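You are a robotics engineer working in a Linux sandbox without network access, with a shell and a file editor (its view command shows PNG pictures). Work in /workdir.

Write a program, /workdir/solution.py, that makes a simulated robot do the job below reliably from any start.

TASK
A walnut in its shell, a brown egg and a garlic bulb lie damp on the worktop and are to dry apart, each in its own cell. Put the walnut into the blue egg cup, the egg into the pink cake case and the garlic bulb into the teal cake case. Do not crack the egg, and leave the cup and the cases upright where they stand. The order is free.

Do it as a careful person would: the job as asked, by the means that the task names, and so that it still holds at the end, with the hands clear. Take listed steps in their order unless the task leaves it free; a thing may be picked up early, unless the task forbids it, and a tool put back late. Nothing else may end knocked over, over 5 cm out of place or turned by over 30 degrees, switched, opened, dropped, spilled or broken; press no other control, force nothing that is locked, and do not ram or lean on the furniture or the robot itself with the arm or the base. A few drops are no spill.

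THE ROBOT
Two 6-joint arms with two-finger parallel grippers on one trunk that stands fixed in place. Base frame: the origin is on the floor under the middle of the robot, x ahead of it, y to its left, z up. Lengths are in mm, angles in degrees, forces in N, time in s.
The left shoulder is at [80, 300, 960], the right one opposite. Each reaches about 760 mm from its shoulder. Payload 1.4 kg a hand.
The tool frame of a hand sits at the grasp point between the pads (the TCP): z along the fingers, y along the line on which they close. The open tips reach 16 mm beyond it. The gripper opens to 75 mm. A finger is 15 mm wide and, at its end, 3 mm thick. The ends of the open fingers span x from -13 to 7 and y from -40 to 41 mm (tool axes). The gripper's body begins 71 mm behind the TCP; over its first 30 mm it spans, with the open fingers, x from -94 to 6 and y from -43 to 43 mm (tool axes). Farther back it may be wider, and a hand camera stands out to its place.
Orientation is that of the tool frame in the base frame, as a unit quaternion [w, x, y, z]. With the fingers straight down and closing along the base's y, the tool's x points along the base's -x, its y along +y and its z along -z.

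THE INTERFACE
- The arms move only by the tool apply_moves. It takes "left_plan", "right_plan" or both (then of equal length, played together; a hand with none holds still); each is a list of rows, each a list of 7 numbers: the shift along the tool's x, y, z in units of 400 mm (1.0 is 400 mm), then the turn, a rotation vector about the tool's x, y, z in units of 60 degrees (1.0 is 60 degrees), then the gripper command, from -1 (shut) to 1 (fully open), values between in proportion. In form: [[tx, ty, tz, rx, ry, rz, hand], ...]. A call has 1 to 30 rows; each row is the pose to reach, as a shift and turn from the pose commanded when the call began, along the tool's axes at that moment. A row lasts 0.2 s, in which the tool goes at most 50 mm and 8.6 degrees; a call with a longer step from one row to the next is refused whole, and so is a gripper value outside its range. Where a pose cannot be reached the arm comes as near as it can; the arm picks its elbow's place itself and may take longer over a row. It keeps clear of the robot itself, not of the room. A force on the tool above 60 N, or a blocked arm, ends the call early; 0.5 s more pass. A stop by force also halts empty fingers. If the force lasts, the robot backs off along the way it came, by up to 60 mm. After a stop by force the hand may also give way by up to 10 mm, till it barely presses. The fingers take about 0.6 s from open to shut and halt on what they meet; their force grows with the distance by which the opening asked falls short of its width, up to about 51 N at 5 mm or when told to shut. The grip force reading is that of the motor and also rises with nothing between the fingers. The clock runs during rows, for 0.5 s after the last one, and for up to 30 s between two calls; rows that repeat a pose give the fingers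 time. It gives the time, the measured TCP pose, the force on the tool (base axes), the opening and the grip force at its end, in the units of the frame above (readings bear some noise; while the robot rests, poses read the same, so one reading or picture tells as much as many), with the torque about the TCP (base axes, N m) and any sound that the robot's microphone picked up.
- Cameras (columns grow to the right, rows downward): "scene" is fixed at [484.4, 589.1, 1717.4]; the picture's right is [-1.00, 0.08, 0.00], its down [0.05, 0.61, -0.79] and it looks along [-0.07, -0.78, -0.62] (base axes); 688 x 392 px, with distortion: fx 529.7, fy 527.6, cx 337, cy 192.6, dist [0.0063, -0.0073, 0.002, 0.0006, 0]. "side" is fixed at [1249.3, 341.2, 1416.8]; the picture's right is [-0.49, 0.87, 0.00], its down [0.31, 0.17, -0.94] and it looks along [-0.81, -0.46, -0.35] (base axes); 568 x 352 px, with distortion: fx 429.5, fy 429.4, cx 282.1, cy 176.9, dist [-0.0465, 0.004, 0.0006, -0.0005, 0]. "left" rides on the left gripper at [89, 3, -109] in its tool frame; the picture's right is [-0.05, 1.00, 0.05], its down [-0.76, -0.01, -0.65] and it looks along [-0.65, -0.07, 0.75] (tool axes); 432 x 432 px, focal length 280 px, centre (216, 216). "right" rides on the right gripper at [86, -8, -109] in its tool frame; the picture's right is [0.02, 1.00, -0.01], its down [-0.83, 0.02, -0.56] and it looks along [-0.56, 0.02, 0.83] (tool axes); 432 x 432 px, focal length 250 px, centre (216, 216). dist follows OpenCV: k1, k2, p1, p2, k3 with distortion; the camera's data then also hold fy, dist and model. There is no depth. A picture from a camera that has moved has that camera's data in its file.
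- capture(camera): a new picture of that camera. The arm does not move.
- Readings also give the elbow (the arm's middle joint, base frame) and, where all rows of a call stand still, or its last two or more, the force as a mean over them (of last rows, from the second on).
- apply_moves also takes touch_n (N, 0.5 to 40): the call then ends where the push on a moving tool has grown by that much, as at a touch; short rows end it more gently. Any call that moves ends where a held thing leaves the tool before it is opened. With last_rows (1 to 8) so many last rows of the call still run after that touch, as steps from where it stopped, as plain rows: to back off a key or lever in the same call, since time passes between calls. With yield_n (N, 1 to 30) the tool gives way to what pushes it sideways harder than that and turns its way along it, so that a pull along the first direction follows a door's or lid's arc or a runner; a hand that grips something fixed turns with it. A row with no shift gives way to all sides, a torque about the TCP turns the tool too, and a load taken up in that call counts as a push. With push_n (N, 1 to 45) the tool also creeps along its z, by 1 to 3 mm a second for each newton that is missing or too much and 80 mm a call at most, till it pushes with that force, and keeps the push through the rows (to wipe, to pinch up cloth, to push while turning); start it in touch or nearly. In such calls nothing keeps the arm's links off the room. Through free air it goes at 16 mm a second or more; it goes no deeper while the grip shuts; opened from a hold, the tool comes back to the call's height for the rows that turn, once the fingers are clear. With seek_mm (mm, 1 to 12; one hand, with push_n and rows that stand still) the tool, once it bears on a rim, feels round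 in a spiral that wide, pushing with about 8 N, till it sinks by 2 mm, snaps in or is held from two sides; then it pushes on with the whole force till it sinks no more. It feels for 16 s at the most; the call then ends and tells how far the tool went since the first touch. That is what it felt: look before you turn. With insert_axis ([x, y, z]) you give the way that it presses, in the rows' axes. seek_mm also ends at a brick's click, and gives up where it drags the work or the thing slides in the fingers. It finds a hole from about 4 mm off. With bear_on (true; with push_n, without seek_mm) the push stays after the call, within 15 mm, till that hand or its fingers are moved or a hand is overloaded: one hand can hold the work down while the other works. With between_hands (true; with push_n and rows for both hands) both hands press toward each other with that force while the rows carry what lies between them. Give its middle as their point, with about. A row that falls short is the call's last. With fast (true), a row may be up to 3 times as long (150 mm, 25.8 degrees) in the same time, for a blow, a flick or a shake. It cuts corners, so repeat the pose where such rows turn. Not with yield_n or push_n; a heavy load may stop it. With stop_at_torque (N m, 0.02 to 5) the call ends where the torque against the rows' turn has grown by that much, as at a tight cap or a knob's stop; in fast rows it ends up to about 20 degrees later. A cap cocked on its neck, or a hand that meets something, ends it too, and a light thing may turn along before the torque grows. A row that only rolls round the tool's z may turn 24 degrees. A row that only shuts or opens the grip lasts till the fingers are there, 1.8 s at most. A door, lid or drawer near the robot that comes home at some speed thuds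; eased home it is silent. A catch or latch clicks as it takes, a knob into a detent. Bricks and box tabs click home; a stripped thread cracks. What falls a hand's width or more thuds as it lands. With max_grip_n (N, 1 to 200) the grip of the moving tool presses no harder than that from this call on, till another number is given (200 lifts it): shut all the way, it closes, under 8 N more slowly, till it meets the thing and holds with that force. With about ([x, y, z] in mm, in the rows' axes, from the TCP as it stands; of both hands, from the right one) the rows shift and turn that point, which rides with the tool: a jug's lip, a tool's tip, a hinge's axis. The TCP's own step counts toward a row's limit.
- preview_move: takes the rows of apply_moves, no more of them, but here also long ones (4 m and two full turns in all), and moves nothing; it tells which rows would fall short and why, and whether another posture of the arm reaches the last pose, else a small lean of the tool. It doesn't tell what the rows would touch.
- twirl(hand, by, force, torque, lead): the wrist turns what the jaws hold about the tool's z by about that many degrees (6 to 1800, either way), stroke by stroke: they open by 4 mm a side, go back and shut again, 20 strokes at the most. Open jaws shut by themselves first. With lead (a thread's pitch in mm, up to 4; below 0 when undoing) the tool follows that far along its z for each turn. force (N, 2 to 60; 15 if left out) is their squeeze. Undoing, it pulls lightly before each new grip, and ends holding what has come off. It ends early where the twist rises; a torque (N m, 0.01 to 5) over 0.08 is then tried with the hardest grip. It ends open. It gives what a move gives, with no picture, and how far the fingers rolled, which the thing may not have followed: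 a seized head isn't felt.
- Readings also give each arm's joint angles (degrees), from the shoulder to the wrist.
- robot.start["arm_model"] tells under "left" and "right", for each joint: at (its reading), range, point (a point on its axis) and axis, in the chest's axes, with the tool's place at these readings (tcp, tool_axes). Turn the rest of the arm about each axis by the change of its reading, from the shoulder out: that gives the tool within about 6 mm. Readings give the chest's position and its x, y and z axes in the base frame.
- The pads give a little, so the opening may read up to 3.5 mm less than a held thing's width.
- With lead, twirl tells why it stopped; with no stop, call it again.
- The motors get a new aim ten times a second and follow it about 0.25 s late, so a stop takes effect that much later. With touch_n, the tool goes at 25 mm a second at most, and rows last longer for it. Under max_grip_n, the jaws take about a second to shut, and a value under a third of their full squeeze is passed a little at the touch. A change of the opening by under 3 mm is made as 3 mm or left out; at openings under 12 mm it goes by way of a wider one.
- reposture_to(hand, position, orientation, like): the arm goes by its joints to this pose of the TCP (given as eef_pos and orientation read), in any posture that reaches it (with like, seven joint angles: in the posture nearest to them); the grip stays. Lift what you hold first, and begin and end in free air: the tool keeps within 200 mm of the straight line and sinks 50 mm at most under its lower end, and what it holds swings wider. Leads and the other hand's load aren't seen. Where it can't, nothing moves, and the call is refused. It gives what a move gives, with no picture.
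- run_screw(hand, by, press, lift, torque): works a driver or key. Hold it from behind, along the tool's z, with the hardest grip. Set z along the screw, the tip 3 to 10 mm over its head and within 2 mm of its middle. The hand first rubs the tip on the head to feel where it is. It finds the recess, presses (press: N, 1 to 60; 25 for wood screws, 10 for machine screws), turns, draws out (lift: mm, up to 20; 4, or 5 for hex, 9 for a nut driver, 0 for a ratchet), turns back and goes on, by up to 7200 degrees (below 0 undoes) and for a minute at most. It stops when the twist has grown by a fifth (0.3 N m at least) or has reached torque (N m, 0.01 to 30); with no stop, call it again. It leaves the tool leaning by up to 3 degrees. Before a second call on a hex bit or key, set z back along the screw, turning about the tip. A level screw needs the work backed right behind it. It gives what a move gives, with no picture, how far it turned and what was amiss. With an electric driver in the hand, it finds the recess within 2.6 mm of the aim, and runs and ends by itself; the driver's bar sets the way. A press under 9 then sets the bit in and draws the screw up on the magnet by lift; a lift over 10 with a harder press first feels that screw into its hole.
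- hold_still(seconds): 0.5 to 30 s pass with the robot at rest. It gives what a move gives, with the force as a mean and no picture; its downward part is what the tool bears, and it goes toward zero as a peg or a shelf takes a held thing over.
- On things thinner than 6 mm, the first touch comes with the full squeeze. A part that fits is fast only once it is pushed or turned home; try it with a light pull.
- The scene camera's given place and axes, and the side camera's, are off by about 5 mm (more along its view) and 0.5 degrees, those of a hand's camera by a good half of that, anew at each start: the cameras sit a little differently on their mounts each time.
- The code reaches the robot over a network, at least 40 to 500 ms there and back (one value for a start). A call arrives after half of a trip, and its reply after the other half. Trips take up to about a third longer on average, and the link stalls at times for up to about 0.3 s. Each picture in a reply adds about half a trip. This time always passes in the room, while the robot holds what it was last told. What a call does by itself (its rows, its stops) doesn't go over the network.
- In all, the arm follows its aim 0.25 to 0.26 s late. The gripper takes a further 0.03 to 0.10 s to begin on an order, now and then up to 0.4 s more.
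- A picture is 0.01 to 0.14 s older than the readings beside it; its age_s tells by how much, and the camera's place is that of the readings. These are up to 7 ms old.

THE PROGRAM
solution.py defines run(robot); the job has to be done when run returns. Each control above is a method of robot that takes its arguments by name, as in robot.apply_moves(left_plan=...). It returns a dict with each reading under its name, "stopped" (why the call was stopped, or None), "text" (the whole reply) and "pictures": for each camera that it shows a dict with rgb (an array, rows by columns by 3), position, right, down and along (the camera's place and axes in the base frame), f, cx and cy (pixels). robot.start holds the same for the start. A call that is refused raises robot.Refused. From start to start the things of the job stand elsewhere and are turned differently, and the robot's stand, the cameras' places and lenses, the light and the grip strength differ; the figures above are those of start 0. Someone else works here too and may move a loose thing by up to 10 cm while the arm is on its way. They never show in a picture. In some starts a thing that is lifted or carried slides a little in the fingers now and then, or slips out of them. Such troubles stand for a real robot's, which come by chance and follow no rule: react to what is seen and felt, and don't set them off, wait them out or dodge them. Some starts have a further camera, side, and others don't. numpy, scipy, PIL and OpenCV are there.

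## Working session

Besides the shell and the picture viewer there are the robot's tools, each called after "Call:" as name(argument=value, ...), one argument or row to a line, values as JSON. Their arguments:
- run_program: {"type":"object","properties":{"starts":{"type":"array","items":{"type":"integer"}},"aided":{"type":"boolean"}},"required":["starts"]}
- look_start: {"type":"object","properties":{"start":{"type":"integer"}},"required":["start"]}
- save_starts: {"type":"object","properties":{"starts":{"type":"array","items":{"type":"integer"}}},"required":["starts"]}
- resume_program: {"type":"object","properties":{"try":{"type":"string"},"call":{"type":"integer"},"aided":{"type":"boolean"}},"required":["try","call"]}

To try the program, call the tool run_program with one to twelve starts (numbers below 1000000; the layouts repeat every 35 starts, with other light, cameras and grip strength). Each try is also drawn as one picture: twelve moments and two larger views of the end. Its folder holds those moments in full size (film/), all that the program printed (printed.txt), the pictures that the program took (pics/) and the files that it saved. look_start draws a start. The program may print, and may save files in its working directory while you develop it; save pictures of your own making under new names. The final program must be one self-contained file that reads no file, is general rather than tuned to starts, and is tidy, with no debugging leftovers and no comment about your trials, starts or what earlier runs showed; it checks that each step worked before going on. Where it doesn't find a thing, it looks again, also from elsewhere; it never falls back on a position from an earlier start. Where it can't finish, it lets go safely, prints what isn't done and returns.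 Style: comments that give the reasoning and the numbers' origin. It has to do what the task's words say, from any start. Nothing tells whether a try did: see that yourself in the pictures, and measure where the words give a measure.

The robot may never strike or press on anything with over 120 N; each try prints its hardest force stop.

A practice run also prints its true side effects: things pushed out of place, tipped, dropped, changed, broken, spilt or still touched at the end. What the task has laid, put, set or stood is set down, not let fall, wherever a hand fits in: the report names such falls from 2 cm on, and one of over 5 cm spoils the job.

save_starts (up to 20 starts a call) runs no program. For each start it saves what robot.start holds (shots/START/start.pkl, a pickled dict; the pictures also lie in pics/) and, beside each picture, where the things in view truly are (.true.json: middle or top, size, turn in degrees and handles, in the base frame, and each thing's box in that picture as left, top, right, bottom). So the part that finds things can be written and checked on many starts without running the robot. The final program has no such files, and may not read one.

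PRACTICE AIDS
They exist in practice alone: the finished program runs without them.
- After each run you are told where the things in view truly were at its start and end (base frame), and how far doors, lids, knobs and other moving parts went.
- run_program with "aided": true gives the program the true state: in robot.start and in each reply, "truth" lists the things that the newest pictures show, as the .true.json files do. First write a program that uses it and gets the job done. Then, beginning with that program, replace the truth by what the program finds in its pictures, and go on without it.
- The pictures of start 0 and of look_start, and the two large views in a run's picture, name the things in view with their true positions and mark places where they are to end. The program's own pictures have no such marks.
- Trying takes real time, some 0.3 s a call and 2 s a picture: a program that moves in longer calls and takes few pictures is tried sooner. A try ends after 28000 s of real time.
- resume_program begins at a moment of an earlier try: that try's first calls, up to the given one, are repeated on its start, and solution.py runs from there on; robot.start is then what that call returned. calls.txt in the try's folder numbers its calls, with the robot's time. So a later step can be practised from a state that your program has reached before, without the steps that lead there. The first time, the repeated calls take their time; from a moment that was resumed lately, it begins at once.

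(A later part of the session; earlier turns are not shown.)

View /workdir/v/b.png

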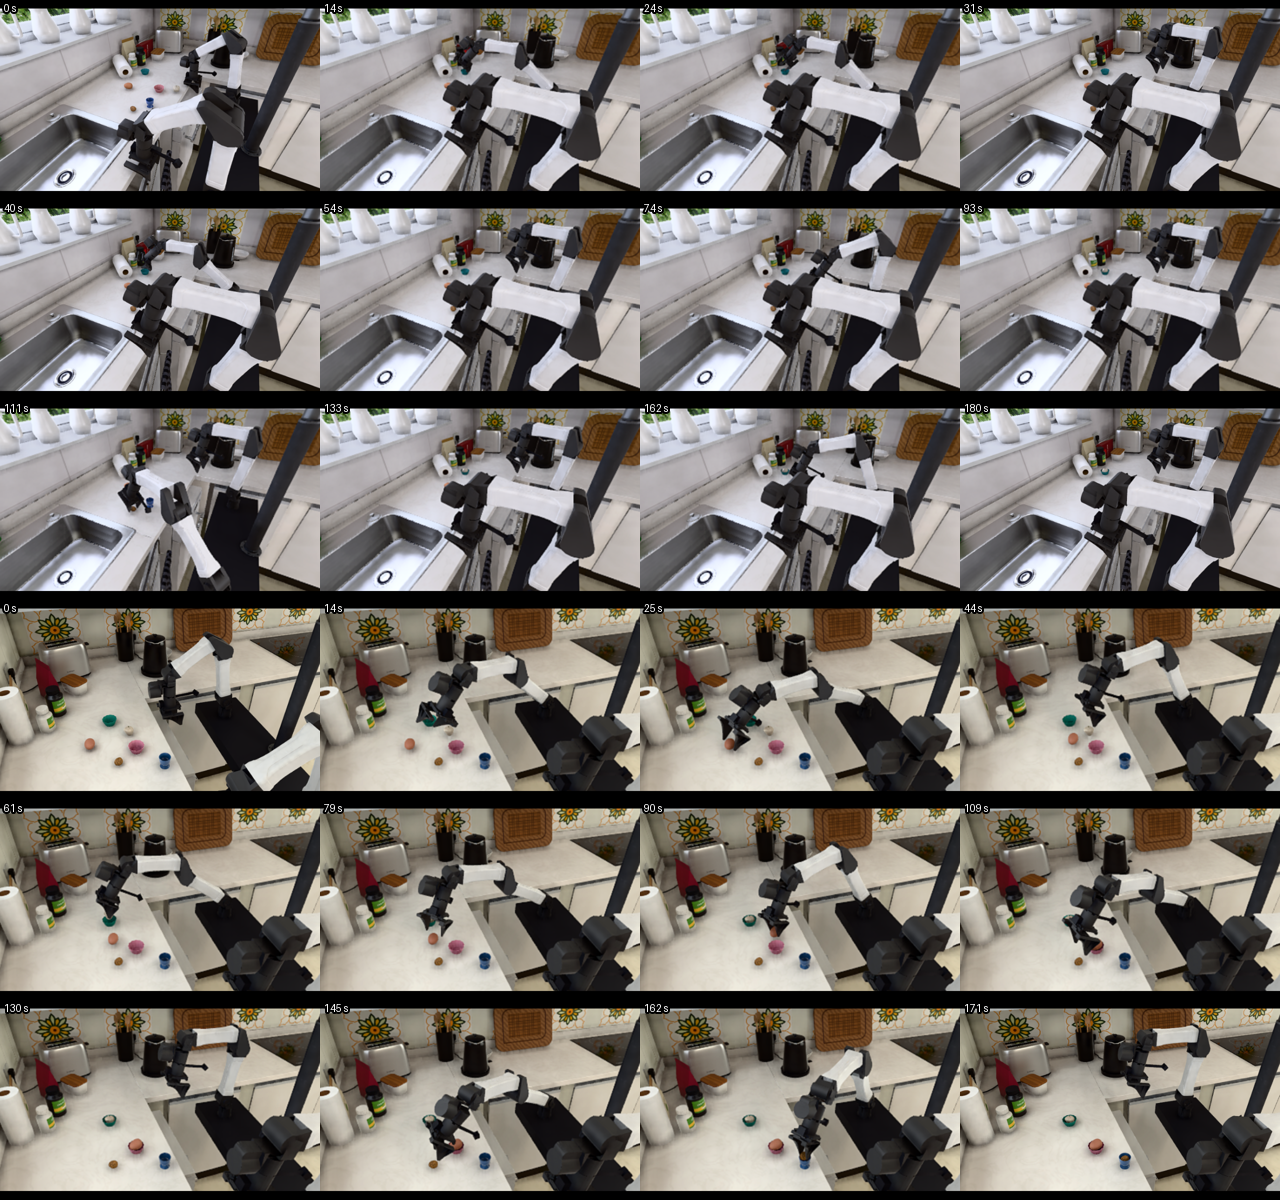

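Call:
run_program(
  starts=[444,445,446,447,448,449,450,451,452,453,454],
)

```text
start 444: the program ran to its end; ended at 134 s after 125 calls; force stops 0; side effects: none; picture: runs/052_start444/film.png
truly, at the start (base frame, mm): walnut middle [586.0, 102.0, 926.0], turned -7.0 degrees; egg cup middle [443.0, -2.0, 936.0], turned -77.0 degrees; egg middle [672.0, 26.0, 931.0], turned 1.0 degrees; silicone cake case middle [501.0, -87.0, 926.0], turned 18.0 degrees; garlic middle [538.0, -245.0, 930.0], turned 62.0 degrees; silicone cake case middle [663.0, -328.0, 926.0], turned 4.0 degrees; dishwasher start button middle [356.0, -358.0, 773.0], slid to -0.0 (shut 0.0, open 2.0); dishwasher program dial middle [326.0, -110.0, 779.0], turned to 0.0 degrees (shut 0.0, open 240.0); checked tea towel middle [340.0, 262.0, 601.0], its own corners [[334.0, 358.0, 355.0], [355.0, 167.0, 347.0], [356.0, 158.0, 531.0], [340.0, 356.0, 529.0]], 4% lying open; right sink cupboard door middle [401.0, 379.0, 502.0], turned to 0.0 degrees (shut 0.0, open 80.0); dishwasher door middle [380.0, -191.0, 469.0], turned to -0.0 degrees (shut 0.0, open 88.0); kettle base middle [322.0, -746.0, 923.0], turned -97.0 degrees
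truly, at the end (base frame, mm): walnut middle [445.0, -2.0, 949.0], turned -36.0 degrees; egg cup middle [443.0, -2.0, 936.0], turned -77.0 degrees; egg middle [503.0, -87.0, 938.0], turned -31.0 degrees; silicone cake case middle [501.0, -85.0, 926.0], turned 11.0 degrees; garlic middle [665.0, -329.0, 933.0], turned 55.0 degrees; silicone cake case middle [663.0, -327.0, 926.0], turned 4.0 degrees; dishwasher start button middle [356.0, -358.0, 773.0], slid to -0.0 (shut 0.0, open 2.0); dishwasher program dial middle [326.0, -110.0, 779.0], turned to 0.0 degrees (shut 0.0, open 240.0); dishwasher power button middle [327.0, -10.0, 773.0], slid to -0.0 (shut 0.0, open 2.0); checked tea towel middle [340.0, 262.0, 601.0], its own corners [[334.0, 358.0, 355.0], [355.0, 167.0, 347.0], [356.0, 158.0, 531.0], [340.0, 356.0, 529.0]], 4% lying open
truly, parts that move: dishwasher start button slides from 0 (shut) to 2 (open) mm: -0 at the start, -0 to -0 on the way, -0 at the end; dishwasher program dial turns from 0 (shut) to 240 (open) degrees: 0 at the start, 0 to 0 on the way, 0 at the end; right sink cupboard door turns from 0 (shut) to 80 (open) degrees: 0 at the start, 0 to 0 on the way, 0 at the end; dishwasher door turns from 0 (shut) to 88 (open) degrees: -0 at the start, -0 to -0 on the way, -0 at the end; dishwasher power button slides from 0 (shut) to 2 (open) mm: -0 at the start, -0 to -0 on the way, -0 at the end
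Setback: the garlic was not in its place as the hand came down.

start 445: the program ran to its end; ended at 192 s after 173 calls; force stops 0; side effects: none; picture: runs/052_start445/film.png
truly, at the start (base frame, mm): walnut middle [616.0, -40.0, 914.0], turned -26.0 degrees; egg cup middle [568.0, 94.0, 923.0], turned 172.0 degrees; egg middle [596.0, -117.0, 921.0], turned -141.0 degrees; silicone cake case middle [504.0, -71.0, 916.0], turned 39.0 degrees; garlic middle [553.0, -371.0, 920.0], turned 23.0 degrees; silicone cake case middle [777.0, -270.0, 916.0], turned 0.0 degrees; dishwasher start button middle [342.0, -382.0, 762.0], slid to -0.0 (shut 0.0, open 2.0); dishwasher program dial middle [355.0, -132.0, 768.0], turned to 0.0 degrees (shut 0.0, open 240.0); dishwasher power button middle [372.0, -33.0, 762.0], slid to -0.0 (shut 0.0, open 2.0); checked tea towel middle [432.0, 232.0, 590.0], its own corners [[442.0, 328.0, 344.0], [430.0, 136.0, 336.0], [429.0, 127.0, 520.0], [447.0, 325.0, 518.0]], 4% lying open; right sink cupboard door middle [512.0, 337.0, 491.0], turned to 0.0 degrees (shut 0.0, open 80.0); dishwasher door middle [394.0, -221.0, 458.0], turned to -0.0 degrees (shut 0.0, open 88.0)
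truly, at the end (base frame, mm): walnut middle [569.0, 93.0, 937.0], turned -1.0 degrees; egg cup middle [568.0, 94.0, 923.0], turned 173.0 degrees; egg middle [498.0, -72.0, 928.0], turned -128.0 degrees; silicone cake case middle [499.0, -71.0, 916.0], turned 48.0 degrees; garlic middle [783.0, -276.0, 923.0], turned 20.0 degrees; silicone cake case middle [780.0, -274.0, 916.0], turned 1.0 degrees; dishwasher start button middle [342.0, -382.0, 762.0], slid to -0.0 (shut 0.0, open 2.0); dishwasher program dial middle [355.0, -132.0, 768.0], turned to 0.0 degrees (shut 0.0, open 240.0); dishwasher power button middle [372.0, -33.0, 762.0], slid to -0.0 (shut 0.0, open 2.0)
truly, parts that move: dishwasher start button slides from 0 (shut) to 2 (open) mm: -0 at the start, -0 to -0 on the way, -0 at the end; dishwasher program dial turns from 0 (shut) to 240 (open) degrees: 0 at the start, 0 to 0 on the way, 0 at the end; dishwasher power button slides from 0 (shut) to 2 (open) mm: -0 at the start, -0 to -0 on the way, -0 at the end; right sink cupboard door turns from 0 (shut) to 80 (open) degrees: 0 at the start, 0 to 0 on the way, 0 at the end; dishwasher door turns from 0 (shut) to 88 (open) degrees: -0 at the start, -0 to -0 on the way, -0 at the end
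Setback: stopped in row 2 (right hand): the held thing left the tool; the commanded pose is now the measured one.
Setback: the right arm fell short of its aim.

start 446: the program ran to its end; ended at 142 s after 133 calls; force stops 0; side effects: none; picture: runs/052_start446/film.png
truly, at the start (base frame, mm): walnut middle [627.0, 576.0, 921.0], turned -43.0 degrees; egg cup middle [492.0, 492.0, 931.0], turned -56.0 degrees; egg middle [695.0, 423.0, 927.0], turned 78.0 degrees; silicone cake case middle [570.0, 401.0, 922.0], turned 116.0 degrees; garlic middle [568.0, 204.0, 926.0], turned -20.0 degrees; silicone cake case middle [821.0, 293.0, 922.0], turned -81.0 degrees; dishwasher power button middle [324.0, 272.0, 768.0], slid to -0.0 (shut 0.0, open 2.0); dishwasher program dial middle [393.0, 199.0, 774.0], turned to 0.0 degrees (shut 0.0, open 240.0); dishwasher start button middle [587.0, 41.0, 768.0], slid to -0.0 (shut 0.0, open 2.0); corner cupboard door middle [488.0, -273.0, 495.0], turned to 0.0 degrees (shut 0.0, open 100.0)
truly, at the end (base frame, mm): walnut middle [492.0, 492.0, 943.0], turned -54.0 degrees; egg cup middle [491.0, 492.0, 931.0], turned -55.0 degrees; egg middle [573.0, 403.0, 938.0], turned 34.0 degrees; silicone cake case middle [571.0, 403.0, 922.0], turned 113.0 degrees; garlic middle [833.0, 290.0, 930.0], turned 75.0 degrees; silicone cake case middle [830.0, 289.0, 922.0], turned -76.0 degrees; dishwasher program dial middle [393.0, 199.0, 774.0], turned to 0.0 degrees (shut 0.0, open 240.0)
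truly, parts that move: dishwasher power button slides from 0 (shut) to 2 (open) mm: -0 at the start, -0 to -0 on the way, -0 at the end; dishwasher program dial turns from 0 (shut) to 240 (open) degrees: 0 at the start, 0 to 0 on the way, 0 at the end; dishwasher start button slides from 0 (shut) to 2 (open) mm: -0 at the start, -0 to -0 on the way, -0 at the end; corner cupboard door turns from 0 (shut) to 100 (open) degrees: 0 at the start, 0 to 0 on the way, 0 at the end

start 447: the program ran to its end; ended at 148 s after 133 calls; force stops 0; side effects: none; picture: runs/052_start447/film.png
truly, at the start (base frame, mm): walnut middle [201.0, 859.0, 925.0], turned 174.0 degrees; egg cup middle [61.0, 673.0, 935.0], turned -62.0 degrees; egg middle [313.0, 806.0, 932.0], turned -101.0 degrees; silicone cake case middle [289.0, 620.0, 926.0], turned 68.0 degrees; garlic middle [414.0, 582.0, 931.0], turned 173.0 degrees; silicone cake case middle [388.0, 744.0, 926.0], turned -81.0 degrees; dishwasher start button middle [475.0, 435.0, 772.0], slid to -0.0 (shut 0.0, open 2.0); dishwasher program dial middle [225.0, 445.0, 778.0], turned to 0.0 degrees (shut 0.0, open 240.0)
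truly, at the end (base frame, mm): walnut middle [61.0, 672.0, 947.0], turned -176.0 degrees; egg cup middle [61.0, 673.0, 935.0], turned -62.0 degrees; egg middle [289.0, 620.0, 944.0], turned -130.0 degrees; silicone cake case middle [288.0, 620.0, 926.0], turned 69.0 degrees; garlic middle [388.0, 746.0, 935.0], turned -172.0 degrees; silicone cake case middle [388.0, 745.0, 926.0], turned -81.0 degrees; dishwasher program dial middle [225.0, 445.0, 778.0], turned to 0.0 degrees (shut 0.0, open 240.0)
truly, parts that move: dishwasher start button slides from 0 (shut) to 2 (open) mm: -0 at the start, -0 to -0 on the way, -0 at the end; dishwasher program dial turns from 0 (shut) to 240 (open) degrees: 0 at the start, 0 to 0 on the way, 0 at the end

start 448: the program ran to its end; ended at 118 s after 106 calls; force stops 0; side effects: none; picture: runs/052_start448/film.png
truly, at the start (base frame, mm): walnut middle [539.0, -314.0, 928.0], turned 151.0 degrees; egg cup middle [428.0, -290.0, 937.0], turned 82.0 degrees; egg middle [605.0, -455.0, 934.0], turned 153.0 degrees; silicone cake case middle [452.0, -510.0, 929.0], turned 123.0 degrees; garlic middle [442.0, -663.0, 933.0], turned 13.0 degrees; silicone cake case middle [487.0, -758.0, 929.0], turned -107.0 degrees; dishwasher program dial middle [232.0, -498.0, 781.0], turned to 0.0 degrees (shut 0.0, open 240.0); dishwasher power button middle [251.0, -399.0, 775.0], slid to -0.0 (shut 0.0, open 2.0); dishwasher start button middle [216.0, -748.0, 775.0], slid to -0.0 (shut 0.0, open 2.0)
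truly, at the end (base frame, mm): walnut middle [426.0, -291.0, 949.0], turned -168.0 degrees; egg cup middle [427.0, -290.0, 937.0], turned 82.0 degrees; egg middle [447.0, -511.0, 942.0], turned 160.0 degrees; silicone cake case middle [450.0, -512.0, 929.0], turned 116.0 degrees; garlic middle [491.0, -763.0, 937.0], turned 6.0 degrees; silicone cake case middle [488.0, -760.0, 929.0], turned -108.0 degrees; dishwasher program dial middle [232.0, -498.0, 781.0], turned to 0.0 degrees (shut 0.0, open 240.0); dishwasher power button middle [251.0, -399.0, 775.0], slid to -0.0 (shut 0.0, open 2.0); dishwasher start button middle [216.0, -748.0, 775.0], slid to -0.0 (shut 0.0, open 2.0)
truly, parts that move: dishwasher program dial turns from 0 (shut) to 240 (open) degrees: 0 at the start, 0 to 0 on the way, 0 at the end; dishwasher power button slides from 0 (shut) to 2 (open) mm: -0 at the start, -0 to -0 on the way, -0 at the end; dishwasher start button slides from 0 (shut) to 2 (open) mm: -0 at the start, -0 to -0 on the way, -0 at the end

start 449: the program ran to its end; ended at 183 s after 159 calls; force stops 0; side effects: none; picture: runs/052_start449/film.png
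truly, at the start (base frame, mm): walnut middle [603.0, -84.0, 918.0], turned 9.0 degrees; egg cup middle [444.0, -4.0, 927.0], turned 68.0 degrees; egg middle [716.0, -109.0, 925.0], turned -52.0 degrees; silicone cake case middle [451.0, -174.0, 920.0], turned -90.0 degrees; garlic middle [515.0, -261.0, 924.0], turned -107.0 degrees; silicone cake case middle [658.0, -252.0, 920.0], turned -44.0 degrees; dishwasher start button middle [311.0, -405.0, 765.0], slid to -0.0 (shut 0.0, open 2.0); dishwasher program dial middle [294.0, -155.0, 771.0], turned to 0.0 degrees (shut 0.0, open 240.0); checked tea towel middle [328.0, 216.0, 594.0], its own corners [[327.0, 312.0, 348.0], [338.0, 120.0, 340.0], [338.0, 111.0, 524.0], [332.0, 309.0, 522.0]], 4% lying open; right sink cupboard door middle [395.0, 329.0, 495.0], turned to 0.0 degrees (shut 0.0, open 80.0); dishwasher door middle [343.0, -239.0, 462.0], turned to -0.0 degrees (shut 0.0, open 88.0)
truly, at the end (base frame, mm): walnut middle [444.0, -4.0, 939.0], turned 42.0 degrees; egg cup middle [444.0, -4.0, 927.0], turned 68.0 degrees; egg middle [453.0, -177.0, 933.0], turned -3.0 degrees; silicone cake case middle [450.0, -175.0, 920.0], turned -92.0 degrees; garlic middle [657.0, -253.0, 928.0], turned -105.0 degrees; silicone cake case middle [658.0, -252.0, 920.0], turned -44.0 degrees; dishwasher start button middle [311.0, -405.0, 765.0], slid to -0.0 (shut 0.0, open 2.0); dishwasher program dial middle [294.0, -155.0, 771.0], turned to 0.0 degrees (shut 0.0, open 240.0); dishwasher power button middle [300.0, -55.0, 765.0], slid to -0.0 (shut 0.0, open 2.0)
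truly, parts that move: dishwasher start button slides from 0 (shut) to 2 (open) mm: -0 at the start, -0 to -0 on the way, -0 at the end; dishwasher program dial turns from 0 (shut) to 240 (open) degrees: 0 at the start, 0 to 0 on the way, 0 at the end; right sink cupboard door turns from 0 (shut) to 80 (open) degrees: 0 at the start, 0 to 0 on the way, 0 at the end; dishwasher door turns from 0 (shut) to 88 (open) degrees: -0 at the start, -0 to -0 on the way, -0 at the end; dishwasher power button slides from 0 (shut) to 2 (open) mm: -0 at the start, -0 to -0 on the way, -0 at the end

start 450: the program ran to its end; ended at 188 s after 132 calls; force stops 0; side effects: none; picture: runs/052_start450/film.png
truly, at the start (base frame, mm): walnut middle [567.0, -113.0, 918.0], turned 66.0 degrees; egg cup middle [501.0, -146.0, 927.0], turned 3.0 degrees; egg middle [701.0, -184.0, 924.0], turned 96.0 degrees; silicone cake case middle [406.0, -248.0, 919.0], turned -157.0 degrees; garlic middle [496.0, -409.0, 923.0], turned -92.0 degrees; silicone cake case middle [741.0, -415.0, 919.0], turned 141.0 degrees; dishwasher program dial middle [275.0, -276.0, 771.0], turned to 0.0 degrees (shut 0.0, open 240.0); dishwasher power button middle [274.0, -175.0, 765.0], slid to -0.0 (shut 0.0, open 2.0); plug middle [874.0, 189.0, 920.0], turned -103.0 degrees; checked tea towel middle [282.0, 97.0, 594.0], its own corners [[274.0, 193.0, 348.0], [299.0, 2.0, 340.0], [300.0, -7.0, 524.0], [279.0, 191.0, 522.0]], 4% lying open; right sink cupboard door middle [341.0, 214.0, 495.0], turned to 0.0 degrees (shut 0.0, open 80.0); dishwasher door middle [330.0, -355.0, 462.0], turned to -0.0 degrees (shut 0.0, open 88.0); washing-up liquid middle [913.0, 396.0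, 1005.0], turned -77.0 degrees
truly, at the end (base frame, mm): walnut middle [501.0, -144.0, 940.0], turned 1.0 degrees; egg cup middle [501.0, -146.0, 927.0], turned 3.0 degrees; egg middle [408.0, -248.0, 932.0], turned 25.0 degrees; silicone cake case middle [407.0, -249.0, 919.0], turned -161.0 degrees; garlic middle [737.0, -414.0, 926.0], turned -100.0 degrees; silicone cake case middle [740.0, -413.0, 919.0], turned 142.0 degrees; dishwasher program dial middle [275.0, -276.0, 771.0], turned to 0.0 degrees (shut 0.0, open 240.0); dishwasher power button middle [274.0, -175.0, 765.0], slid to -0.0 (shut 0.0, open 2.0)
truly, parts that move: dishwasher program dial turns from 0 (shut) to 240 (open) degrees: 0 at the start, 0 to 0 on the way, 0 at the end; dishwasher power button slides from 0 (shut) to 2 (open) mm: -0 at the start, -0 to -0 on the way, -0 at the end; right sink cupboard door turns from 0 (shut) to 80 (open) degrees: 0 at the start, 0 to 0 on the way, 0 at the end; dishwasher door turns from 0 (shut) to 88 (open) degrees: -0 at the start, -0 to -0 on the way, -0 at the end

start 451: the program ran to its end; ended at 203 s after 157 calls; force stops 0; side effects: none; picture: runs/052_start451/film.png
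truly, at the start (base frame, mm): walnut middle [768.0, -69.0, 932.0], turned 34.0 degrees; egg cup middle [465.0, 86.0, 942.0], turned -171.0 degrees; egg middle [586.0, -250.0, 938.0], turned -122.0 degrees; silicone cake case middle [456.0, -205.0, 933.0], turned -63.0 degrees; garlic middle [485.0, -404.0, 937.0], turned -117.0 degrees; silicone cake case middle [601.0, -443.0, 933.0], turned 140.0 degrees; dishwasher start button middle [312.0, -405.0, 779.0], slid to -0.0 (shut 0.0, open 2.0); dishwasher program dial middle [317.0, -155.0, 785.0], turned to 0.0 degrees (shut 0.0, open 240.0); checked tea towel middle [382.0, 211.0, 607.0], its own corners [[389.0, 308.0, 361.0], [384.0, 115.0, 354.0], [383.0, 106.0, 537.0], [394.0, 305.0, 536.0]], 4% lying open; right sink cupboard door middle [459.0, 319.0, 509.0], turned to 0.0 degrees (shut 0.0, open 80.0); dishwasher door middle [358.0, -243.0, 475.0], turned to -0.0 degrees (shut 0.0, open 88.0)
truly, at the end (base frame, mm): walnut middle [466.0, 87.0, 956.0], turned 25.0 degrees; egg cup middle [466.0, 86.0, 942.0], turned -171.0 degrees; egg middle [454.0, -207.0, 947.0], turned -133.0 degrees; silicone cake case middle [454.0, -205.0, 933.0], turned -63.0 degrees; garlic middle [601.0, -442.0, 941.0], turned -118.0 degrees; silicone cake case middle [601.0, -443.0, 933.0], turned 140.0 degrees; dishwasher start button middle [312.0, -405.0, 779.0], slid to -0.0 (shut 0.0, open 2.0); dishwasher program dial middle [317.0, -155.0, 785.0], turned to 0.0 degrees (shut 0.0, open 240.0); dishwasher power button middle [331.0, -56.0, 779.0], slid to -0.0 (shut 0.0, open 2.0); checked tea towel middle [382.0, 211.0, 607.0], its own corners [[389.0, 308.0, 361.0], [384.0, 115.0, 354.0], [383.0, 106.0, 537.0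], [394.0, 305.0, 536.0]], 4% lying open
truly, parts that move: dishwasher start button slides from 0 (shut) to 2 (open) mm: -0 at the start, -0 to -0 on the way, -0 at the end; dishwasher program dial turns from 0 (shut) to 240 (open) degrees: 0 at the start, 0 to 0 on the way, 0 at the end; right sink cupboard door turns from 0 (shut) to 80 (open) degrees: 0 at the start, 0 to 0 on the way, 0 at the end; dishwasher door turns from 0 (shut) to 88 (open) degrees: -0 at the start, -0 to -0 on the way, -0 at the end; dishwasher power button slides from 0 (shut) to 2 (open) mm: -0 at the start, -0 to -0 on the way, -0 at the end

start 452: the program ran to its end; ended at 120 s after 103 calls; force stops 0; side effects: none; picture: runs/052_start452/film.png
truly, at the start (base frame, mm): walnut middle [446.0, -163.0, 919.0], turned -176.0 degrees; egg cup middle [587.0, -53.0, 929.0], turned -41.0 degrees; egg middle [616.0, -296.0, 926.0], turned -154.0 degrees; silicone cake case middle [573.0, -173.0, 921.0], turned 119.0 degrees; garlic middle [464.0, -425.0, 925.0], turned -102.0 degrees; silicone cake case middle [490.0, -515.0, 921.0], turned -66.0 degrees; dishwasher program dial middle [283.0, -244.0, 773.0], turned to 0.0 degrees (shut 0.0, open 240.0); dishwasher power button middle [296.0, -145.0, 767.0], slid to -0.0 (shut 0.0, open 2.0); checked tea towel middle [344.0, 123.0, 595.0], its own corners [[350.0, 219.0, 349.0], [346.0, 26.0, 342.0], [346.0, 18.0, 525.0], [355.0, 216.0, 523.0]], 4% lying open; right sink cupboard door middle [419.0, 231.0, 496.0], turned to 0.0 degrees (shut 0.0, open 80.0); dishwasher door middle [325.0, -331.0, 463.0], turned to -0.0 degrees (shut 0.0, open 88.0)
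truly, at the end (base frame, mm): walnut middle [586.0, -52.0, 942.0], turned -152.0 degrees; egg cup middle [587.0, -52.0, 929.0], turned -39.0 degrees; egg middle [569.0, -177.0, 933.0], turned -157.0 degrees; silicone cake case middle [571.0, -176.0, 921.0], turned 111.0 degrees; garlic middle [488.0, -514.0, 929.0], turned -114.0 degrees; silicone cake case middle [489.0, -514.0, 921.0], turned -66.0 degrees; dishwasher program dial middle [283.0, -244.0, 773.0], turned to 0.0 degrees (shut 0.0, open 240.0); dishwasher power button middle [296.0, -145.0, 767.0], slid to -0.0 (shut 0.0, open 2.0); dishwasher start button middle [281.0, -495.0, 767.0], slid to -0.0 (shut 0.0, open 2.0)
truly, parts that move: dishwasher program dial turns from 0 (shut) to 240 (open) degrees: 0 at the start, 0 to 0 on the way, 0 at the end; dishwasher power button slides from 0 (shut) to 2 (open) mm: -0 at the start, -0 to -0 on the way, -0 at the end; right sink cupboard door turns from 0 (shut) to 80 (open) degrees: 0 at the start, 0 to 0 on the way, 0 at the end; dishwasher door turns from 0 (shut) to 88 (open) degrees: -0 at the start, -0 to -0 on the way, -0 at the end; dishwasher start button slides from 0 (shut) to 2 (open) mm: -0 at the start, -0 to -0 on the way, -0 at the end

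start 453: the program ran to its end; ended at 157 s after 125 calls; force stops 0; side effects: none; picture: runs/052_start453/film.png
truly, at the start (base frame, mm): walnut middle [546.0, -25.0, 932.0], turned 91.0 degrees; egg cup middle [486.0, 45.0, 941.0], turned 85.0 degrees; egg middle [563.0, -184.0, 938.0], turned -65.0 degrees; silicone cake case middle [433.0, -95.0, 933.0], turned -171.0 degrees; garlic middle [513.0, -292.0, 937.0], turned -142.0 degrees; silicone cake case middle [709.0, -197.0, 933.0], turned -175.0 degrees; dishwasher start button middle [290.0, -333.0, 779.0], slid to -0.0 (shut 0.0, open 2.0); dishwasher program dial middle [269.0, -84.0, 785.0], turned to 0.0 degrees (shut 0.0, open 240.0); kettle base middle [243.0, -719.0, 929.0], turned -99.0 degrees; dishwasher door middle [320.0, -166.0, 475.0], turned to -0.0 degrees (shut 0.0, open 88.0)
truly, at the end (base frame, mm): walnut middle [488.0, 47.0, 954.0], turned 30.0 degrees; egg cup middle [487.0, 46.0, 941.0], turned 85.0 degrees; egg middle [433.0, -94.0, 946.0], turned 32.0 degrees; silicone cake case middle [431.0, -96.0, 933.0], turned 176.0 degrees; garlic middle [707.0, -197.0, 940.0], turned -112.0 degrees; silicone cake case middle [710.0, -196.0, 933.0], turned -175.0 degrees; dishwasher start button middle [290.0, -333.0, 779.0], slid to -0.0 (shut 0.0, open 2.0); dishwasher program dial middle [269.0, -84.0, 785.0], turned to 0.0 degrees (shut 0.0, open 240.0); kettle lid middle [243.0, -722.0, 1133.0], turned to -0.0 degrees (shut 0.0, open 82.0); kettle base middle [243.0, -719.0, 929.0], turned -99.0 degrees; kettle middle [238.0, -750.0, 1032.0], turned -99.0 degrees
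truly, parts that move: dishwasher start button slides from 0 (shut) to 2 (open) mm: -0 at the start, -0 to -0 on the way, -0 at the end; dishwasher program dial turns from 0 (shut) to 240 (open) degrees: 0 at the start, 0 to 0 on the way, 0 at the end; dishwasher door turns from 0 (shut) to 88 (open) degrees: -0 at the start, -0 to -0 on the way, -0 at the end; kettle lid turns from 0 (shut) to 82 (open) degrees: -0 at the start, -0 to -0 on the way, -0 at the end; dishwasher power button slides from 0 (shut) to 2 (open) mm: -0 at the start, -0 to -0 on the way, -0 at the end

start 454: the program ran to its end; ended at 166 s after 130 calls; force stops 0; side effects: none; picture: runs/052_start454/film.png
truly, at the start (base frame, mm): walnut middle [155.0, 903.0, 929.0], turned -50.0 degrees; egg cup middle [30.0, 679.0, 939.0], turned -68.0 degrees; egg middle [364.0, 922.0, 934.0], turned 139.0 degrees; silicone cake case middle [244.0, 633.0, 929.0], turned -18.0 degrees; garlic middle [440.0, 689.0, 934.0], turned -151.0 degrees; silicone cake case middle [331.0, 737.0, 929.0], turned 172.0 degrees; dishwasher program dial middle [286.0, 482.0, 782.0], turned to 0.0 degrees (shut 0.0, open 240.0); dishwasher start button middle [536.0, 481.0, 776.0], slid to -0.0 (shut 0.0, open 2.0)
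truly, at the end (base frame, mm): walnut middle [32.0, 677.0, 953.0], turned -61.0 degrees; egg cup middle [30.0, 678.0, 939.0], turned -68.0 degrees; egg middle [242.0, 631.0, 942.0], turned -142.0 degrees; silicone cake case middle [243.0, 632.0, 929.0], turned -14.0 degrees; garlic middle [330.0, 735.0, 937.0], turned -136.0 degrees; silicone cake case middle [331.0, 737.0, 929.0], turned 172.0 degrees; dishwasher program dial middle [286.0, 482.0, 782.0], turned to 0.0 degrees (shut 0.0, open 240.0)
truly, parts that move: dishwasher program dial turns from 0 (shut) to 240 (open) degrees: 0 at the start, 0 to 0 on the way, 0 at the end; dishwasher start button slides from 0 (shut) to 2 (open) mm: -0 at the start, -0 to -0 on the way, -0 at the end
```

View /workdir/runs/052_start445/film.png

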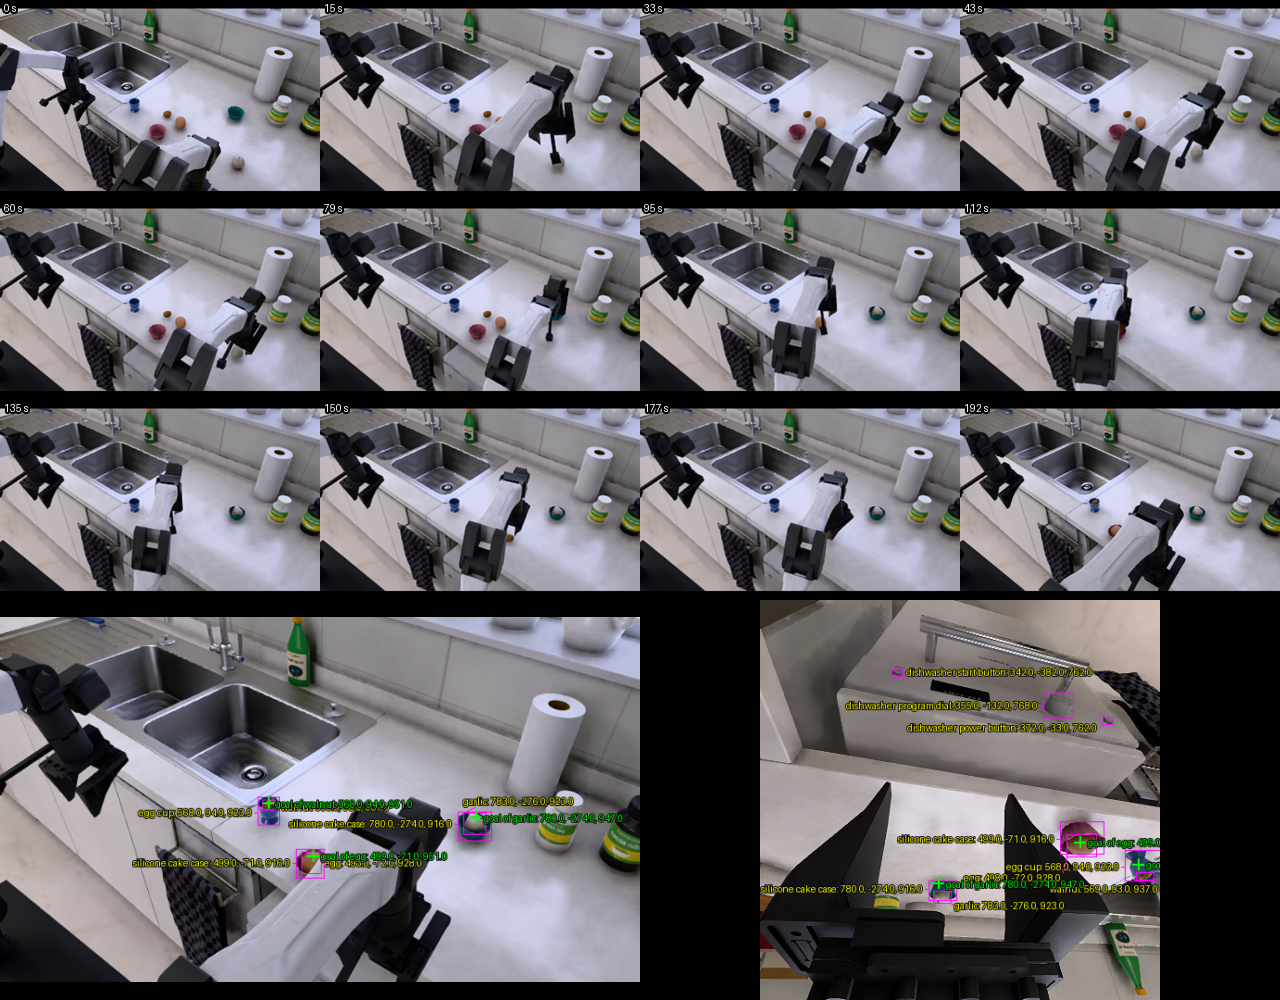

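```bash
cd /workdir && cmp solution.py runs/052_start454/solution.py && cmp solution.py runs/050_start420/solution.py && echo "solution.py is the tested file"; grep -c -E "truth|pickle|open\(|imwrite|dev instr" solution.py; grep -H . runs/05[012]_*/printed.txt | cut -c6-130 | uniq -c
```

```text
solution.py is the tested file
0
      2 051_start435/printed.txt:Setback: the walnut was not where it was expected.
      1 051_start436/printed.txt:Setback: the walnut was not in its place as the hand came down.
      5 051_start436/printed.txt:Setback: the walnut is beyond the right arm's reach.
      1 051_start436/printed.txt:Not done: the walnut is not in the blue cup.
      1 051_start442/printed.txt:Setback: stopped in row 1 (right hand): the held thing left the tool; the commanded pose is now the 
      1 052_start444/printed.txt:Setback: the garlic was not in its place as the hand came down.
      1 052_start445/printed.txt:Setback: stopped in row 2 (right hand): the held thing left the tool; the commanded pose is now the 
      1 052_start445/printed.txt:Setback: the right arm fell short of its aim.
```

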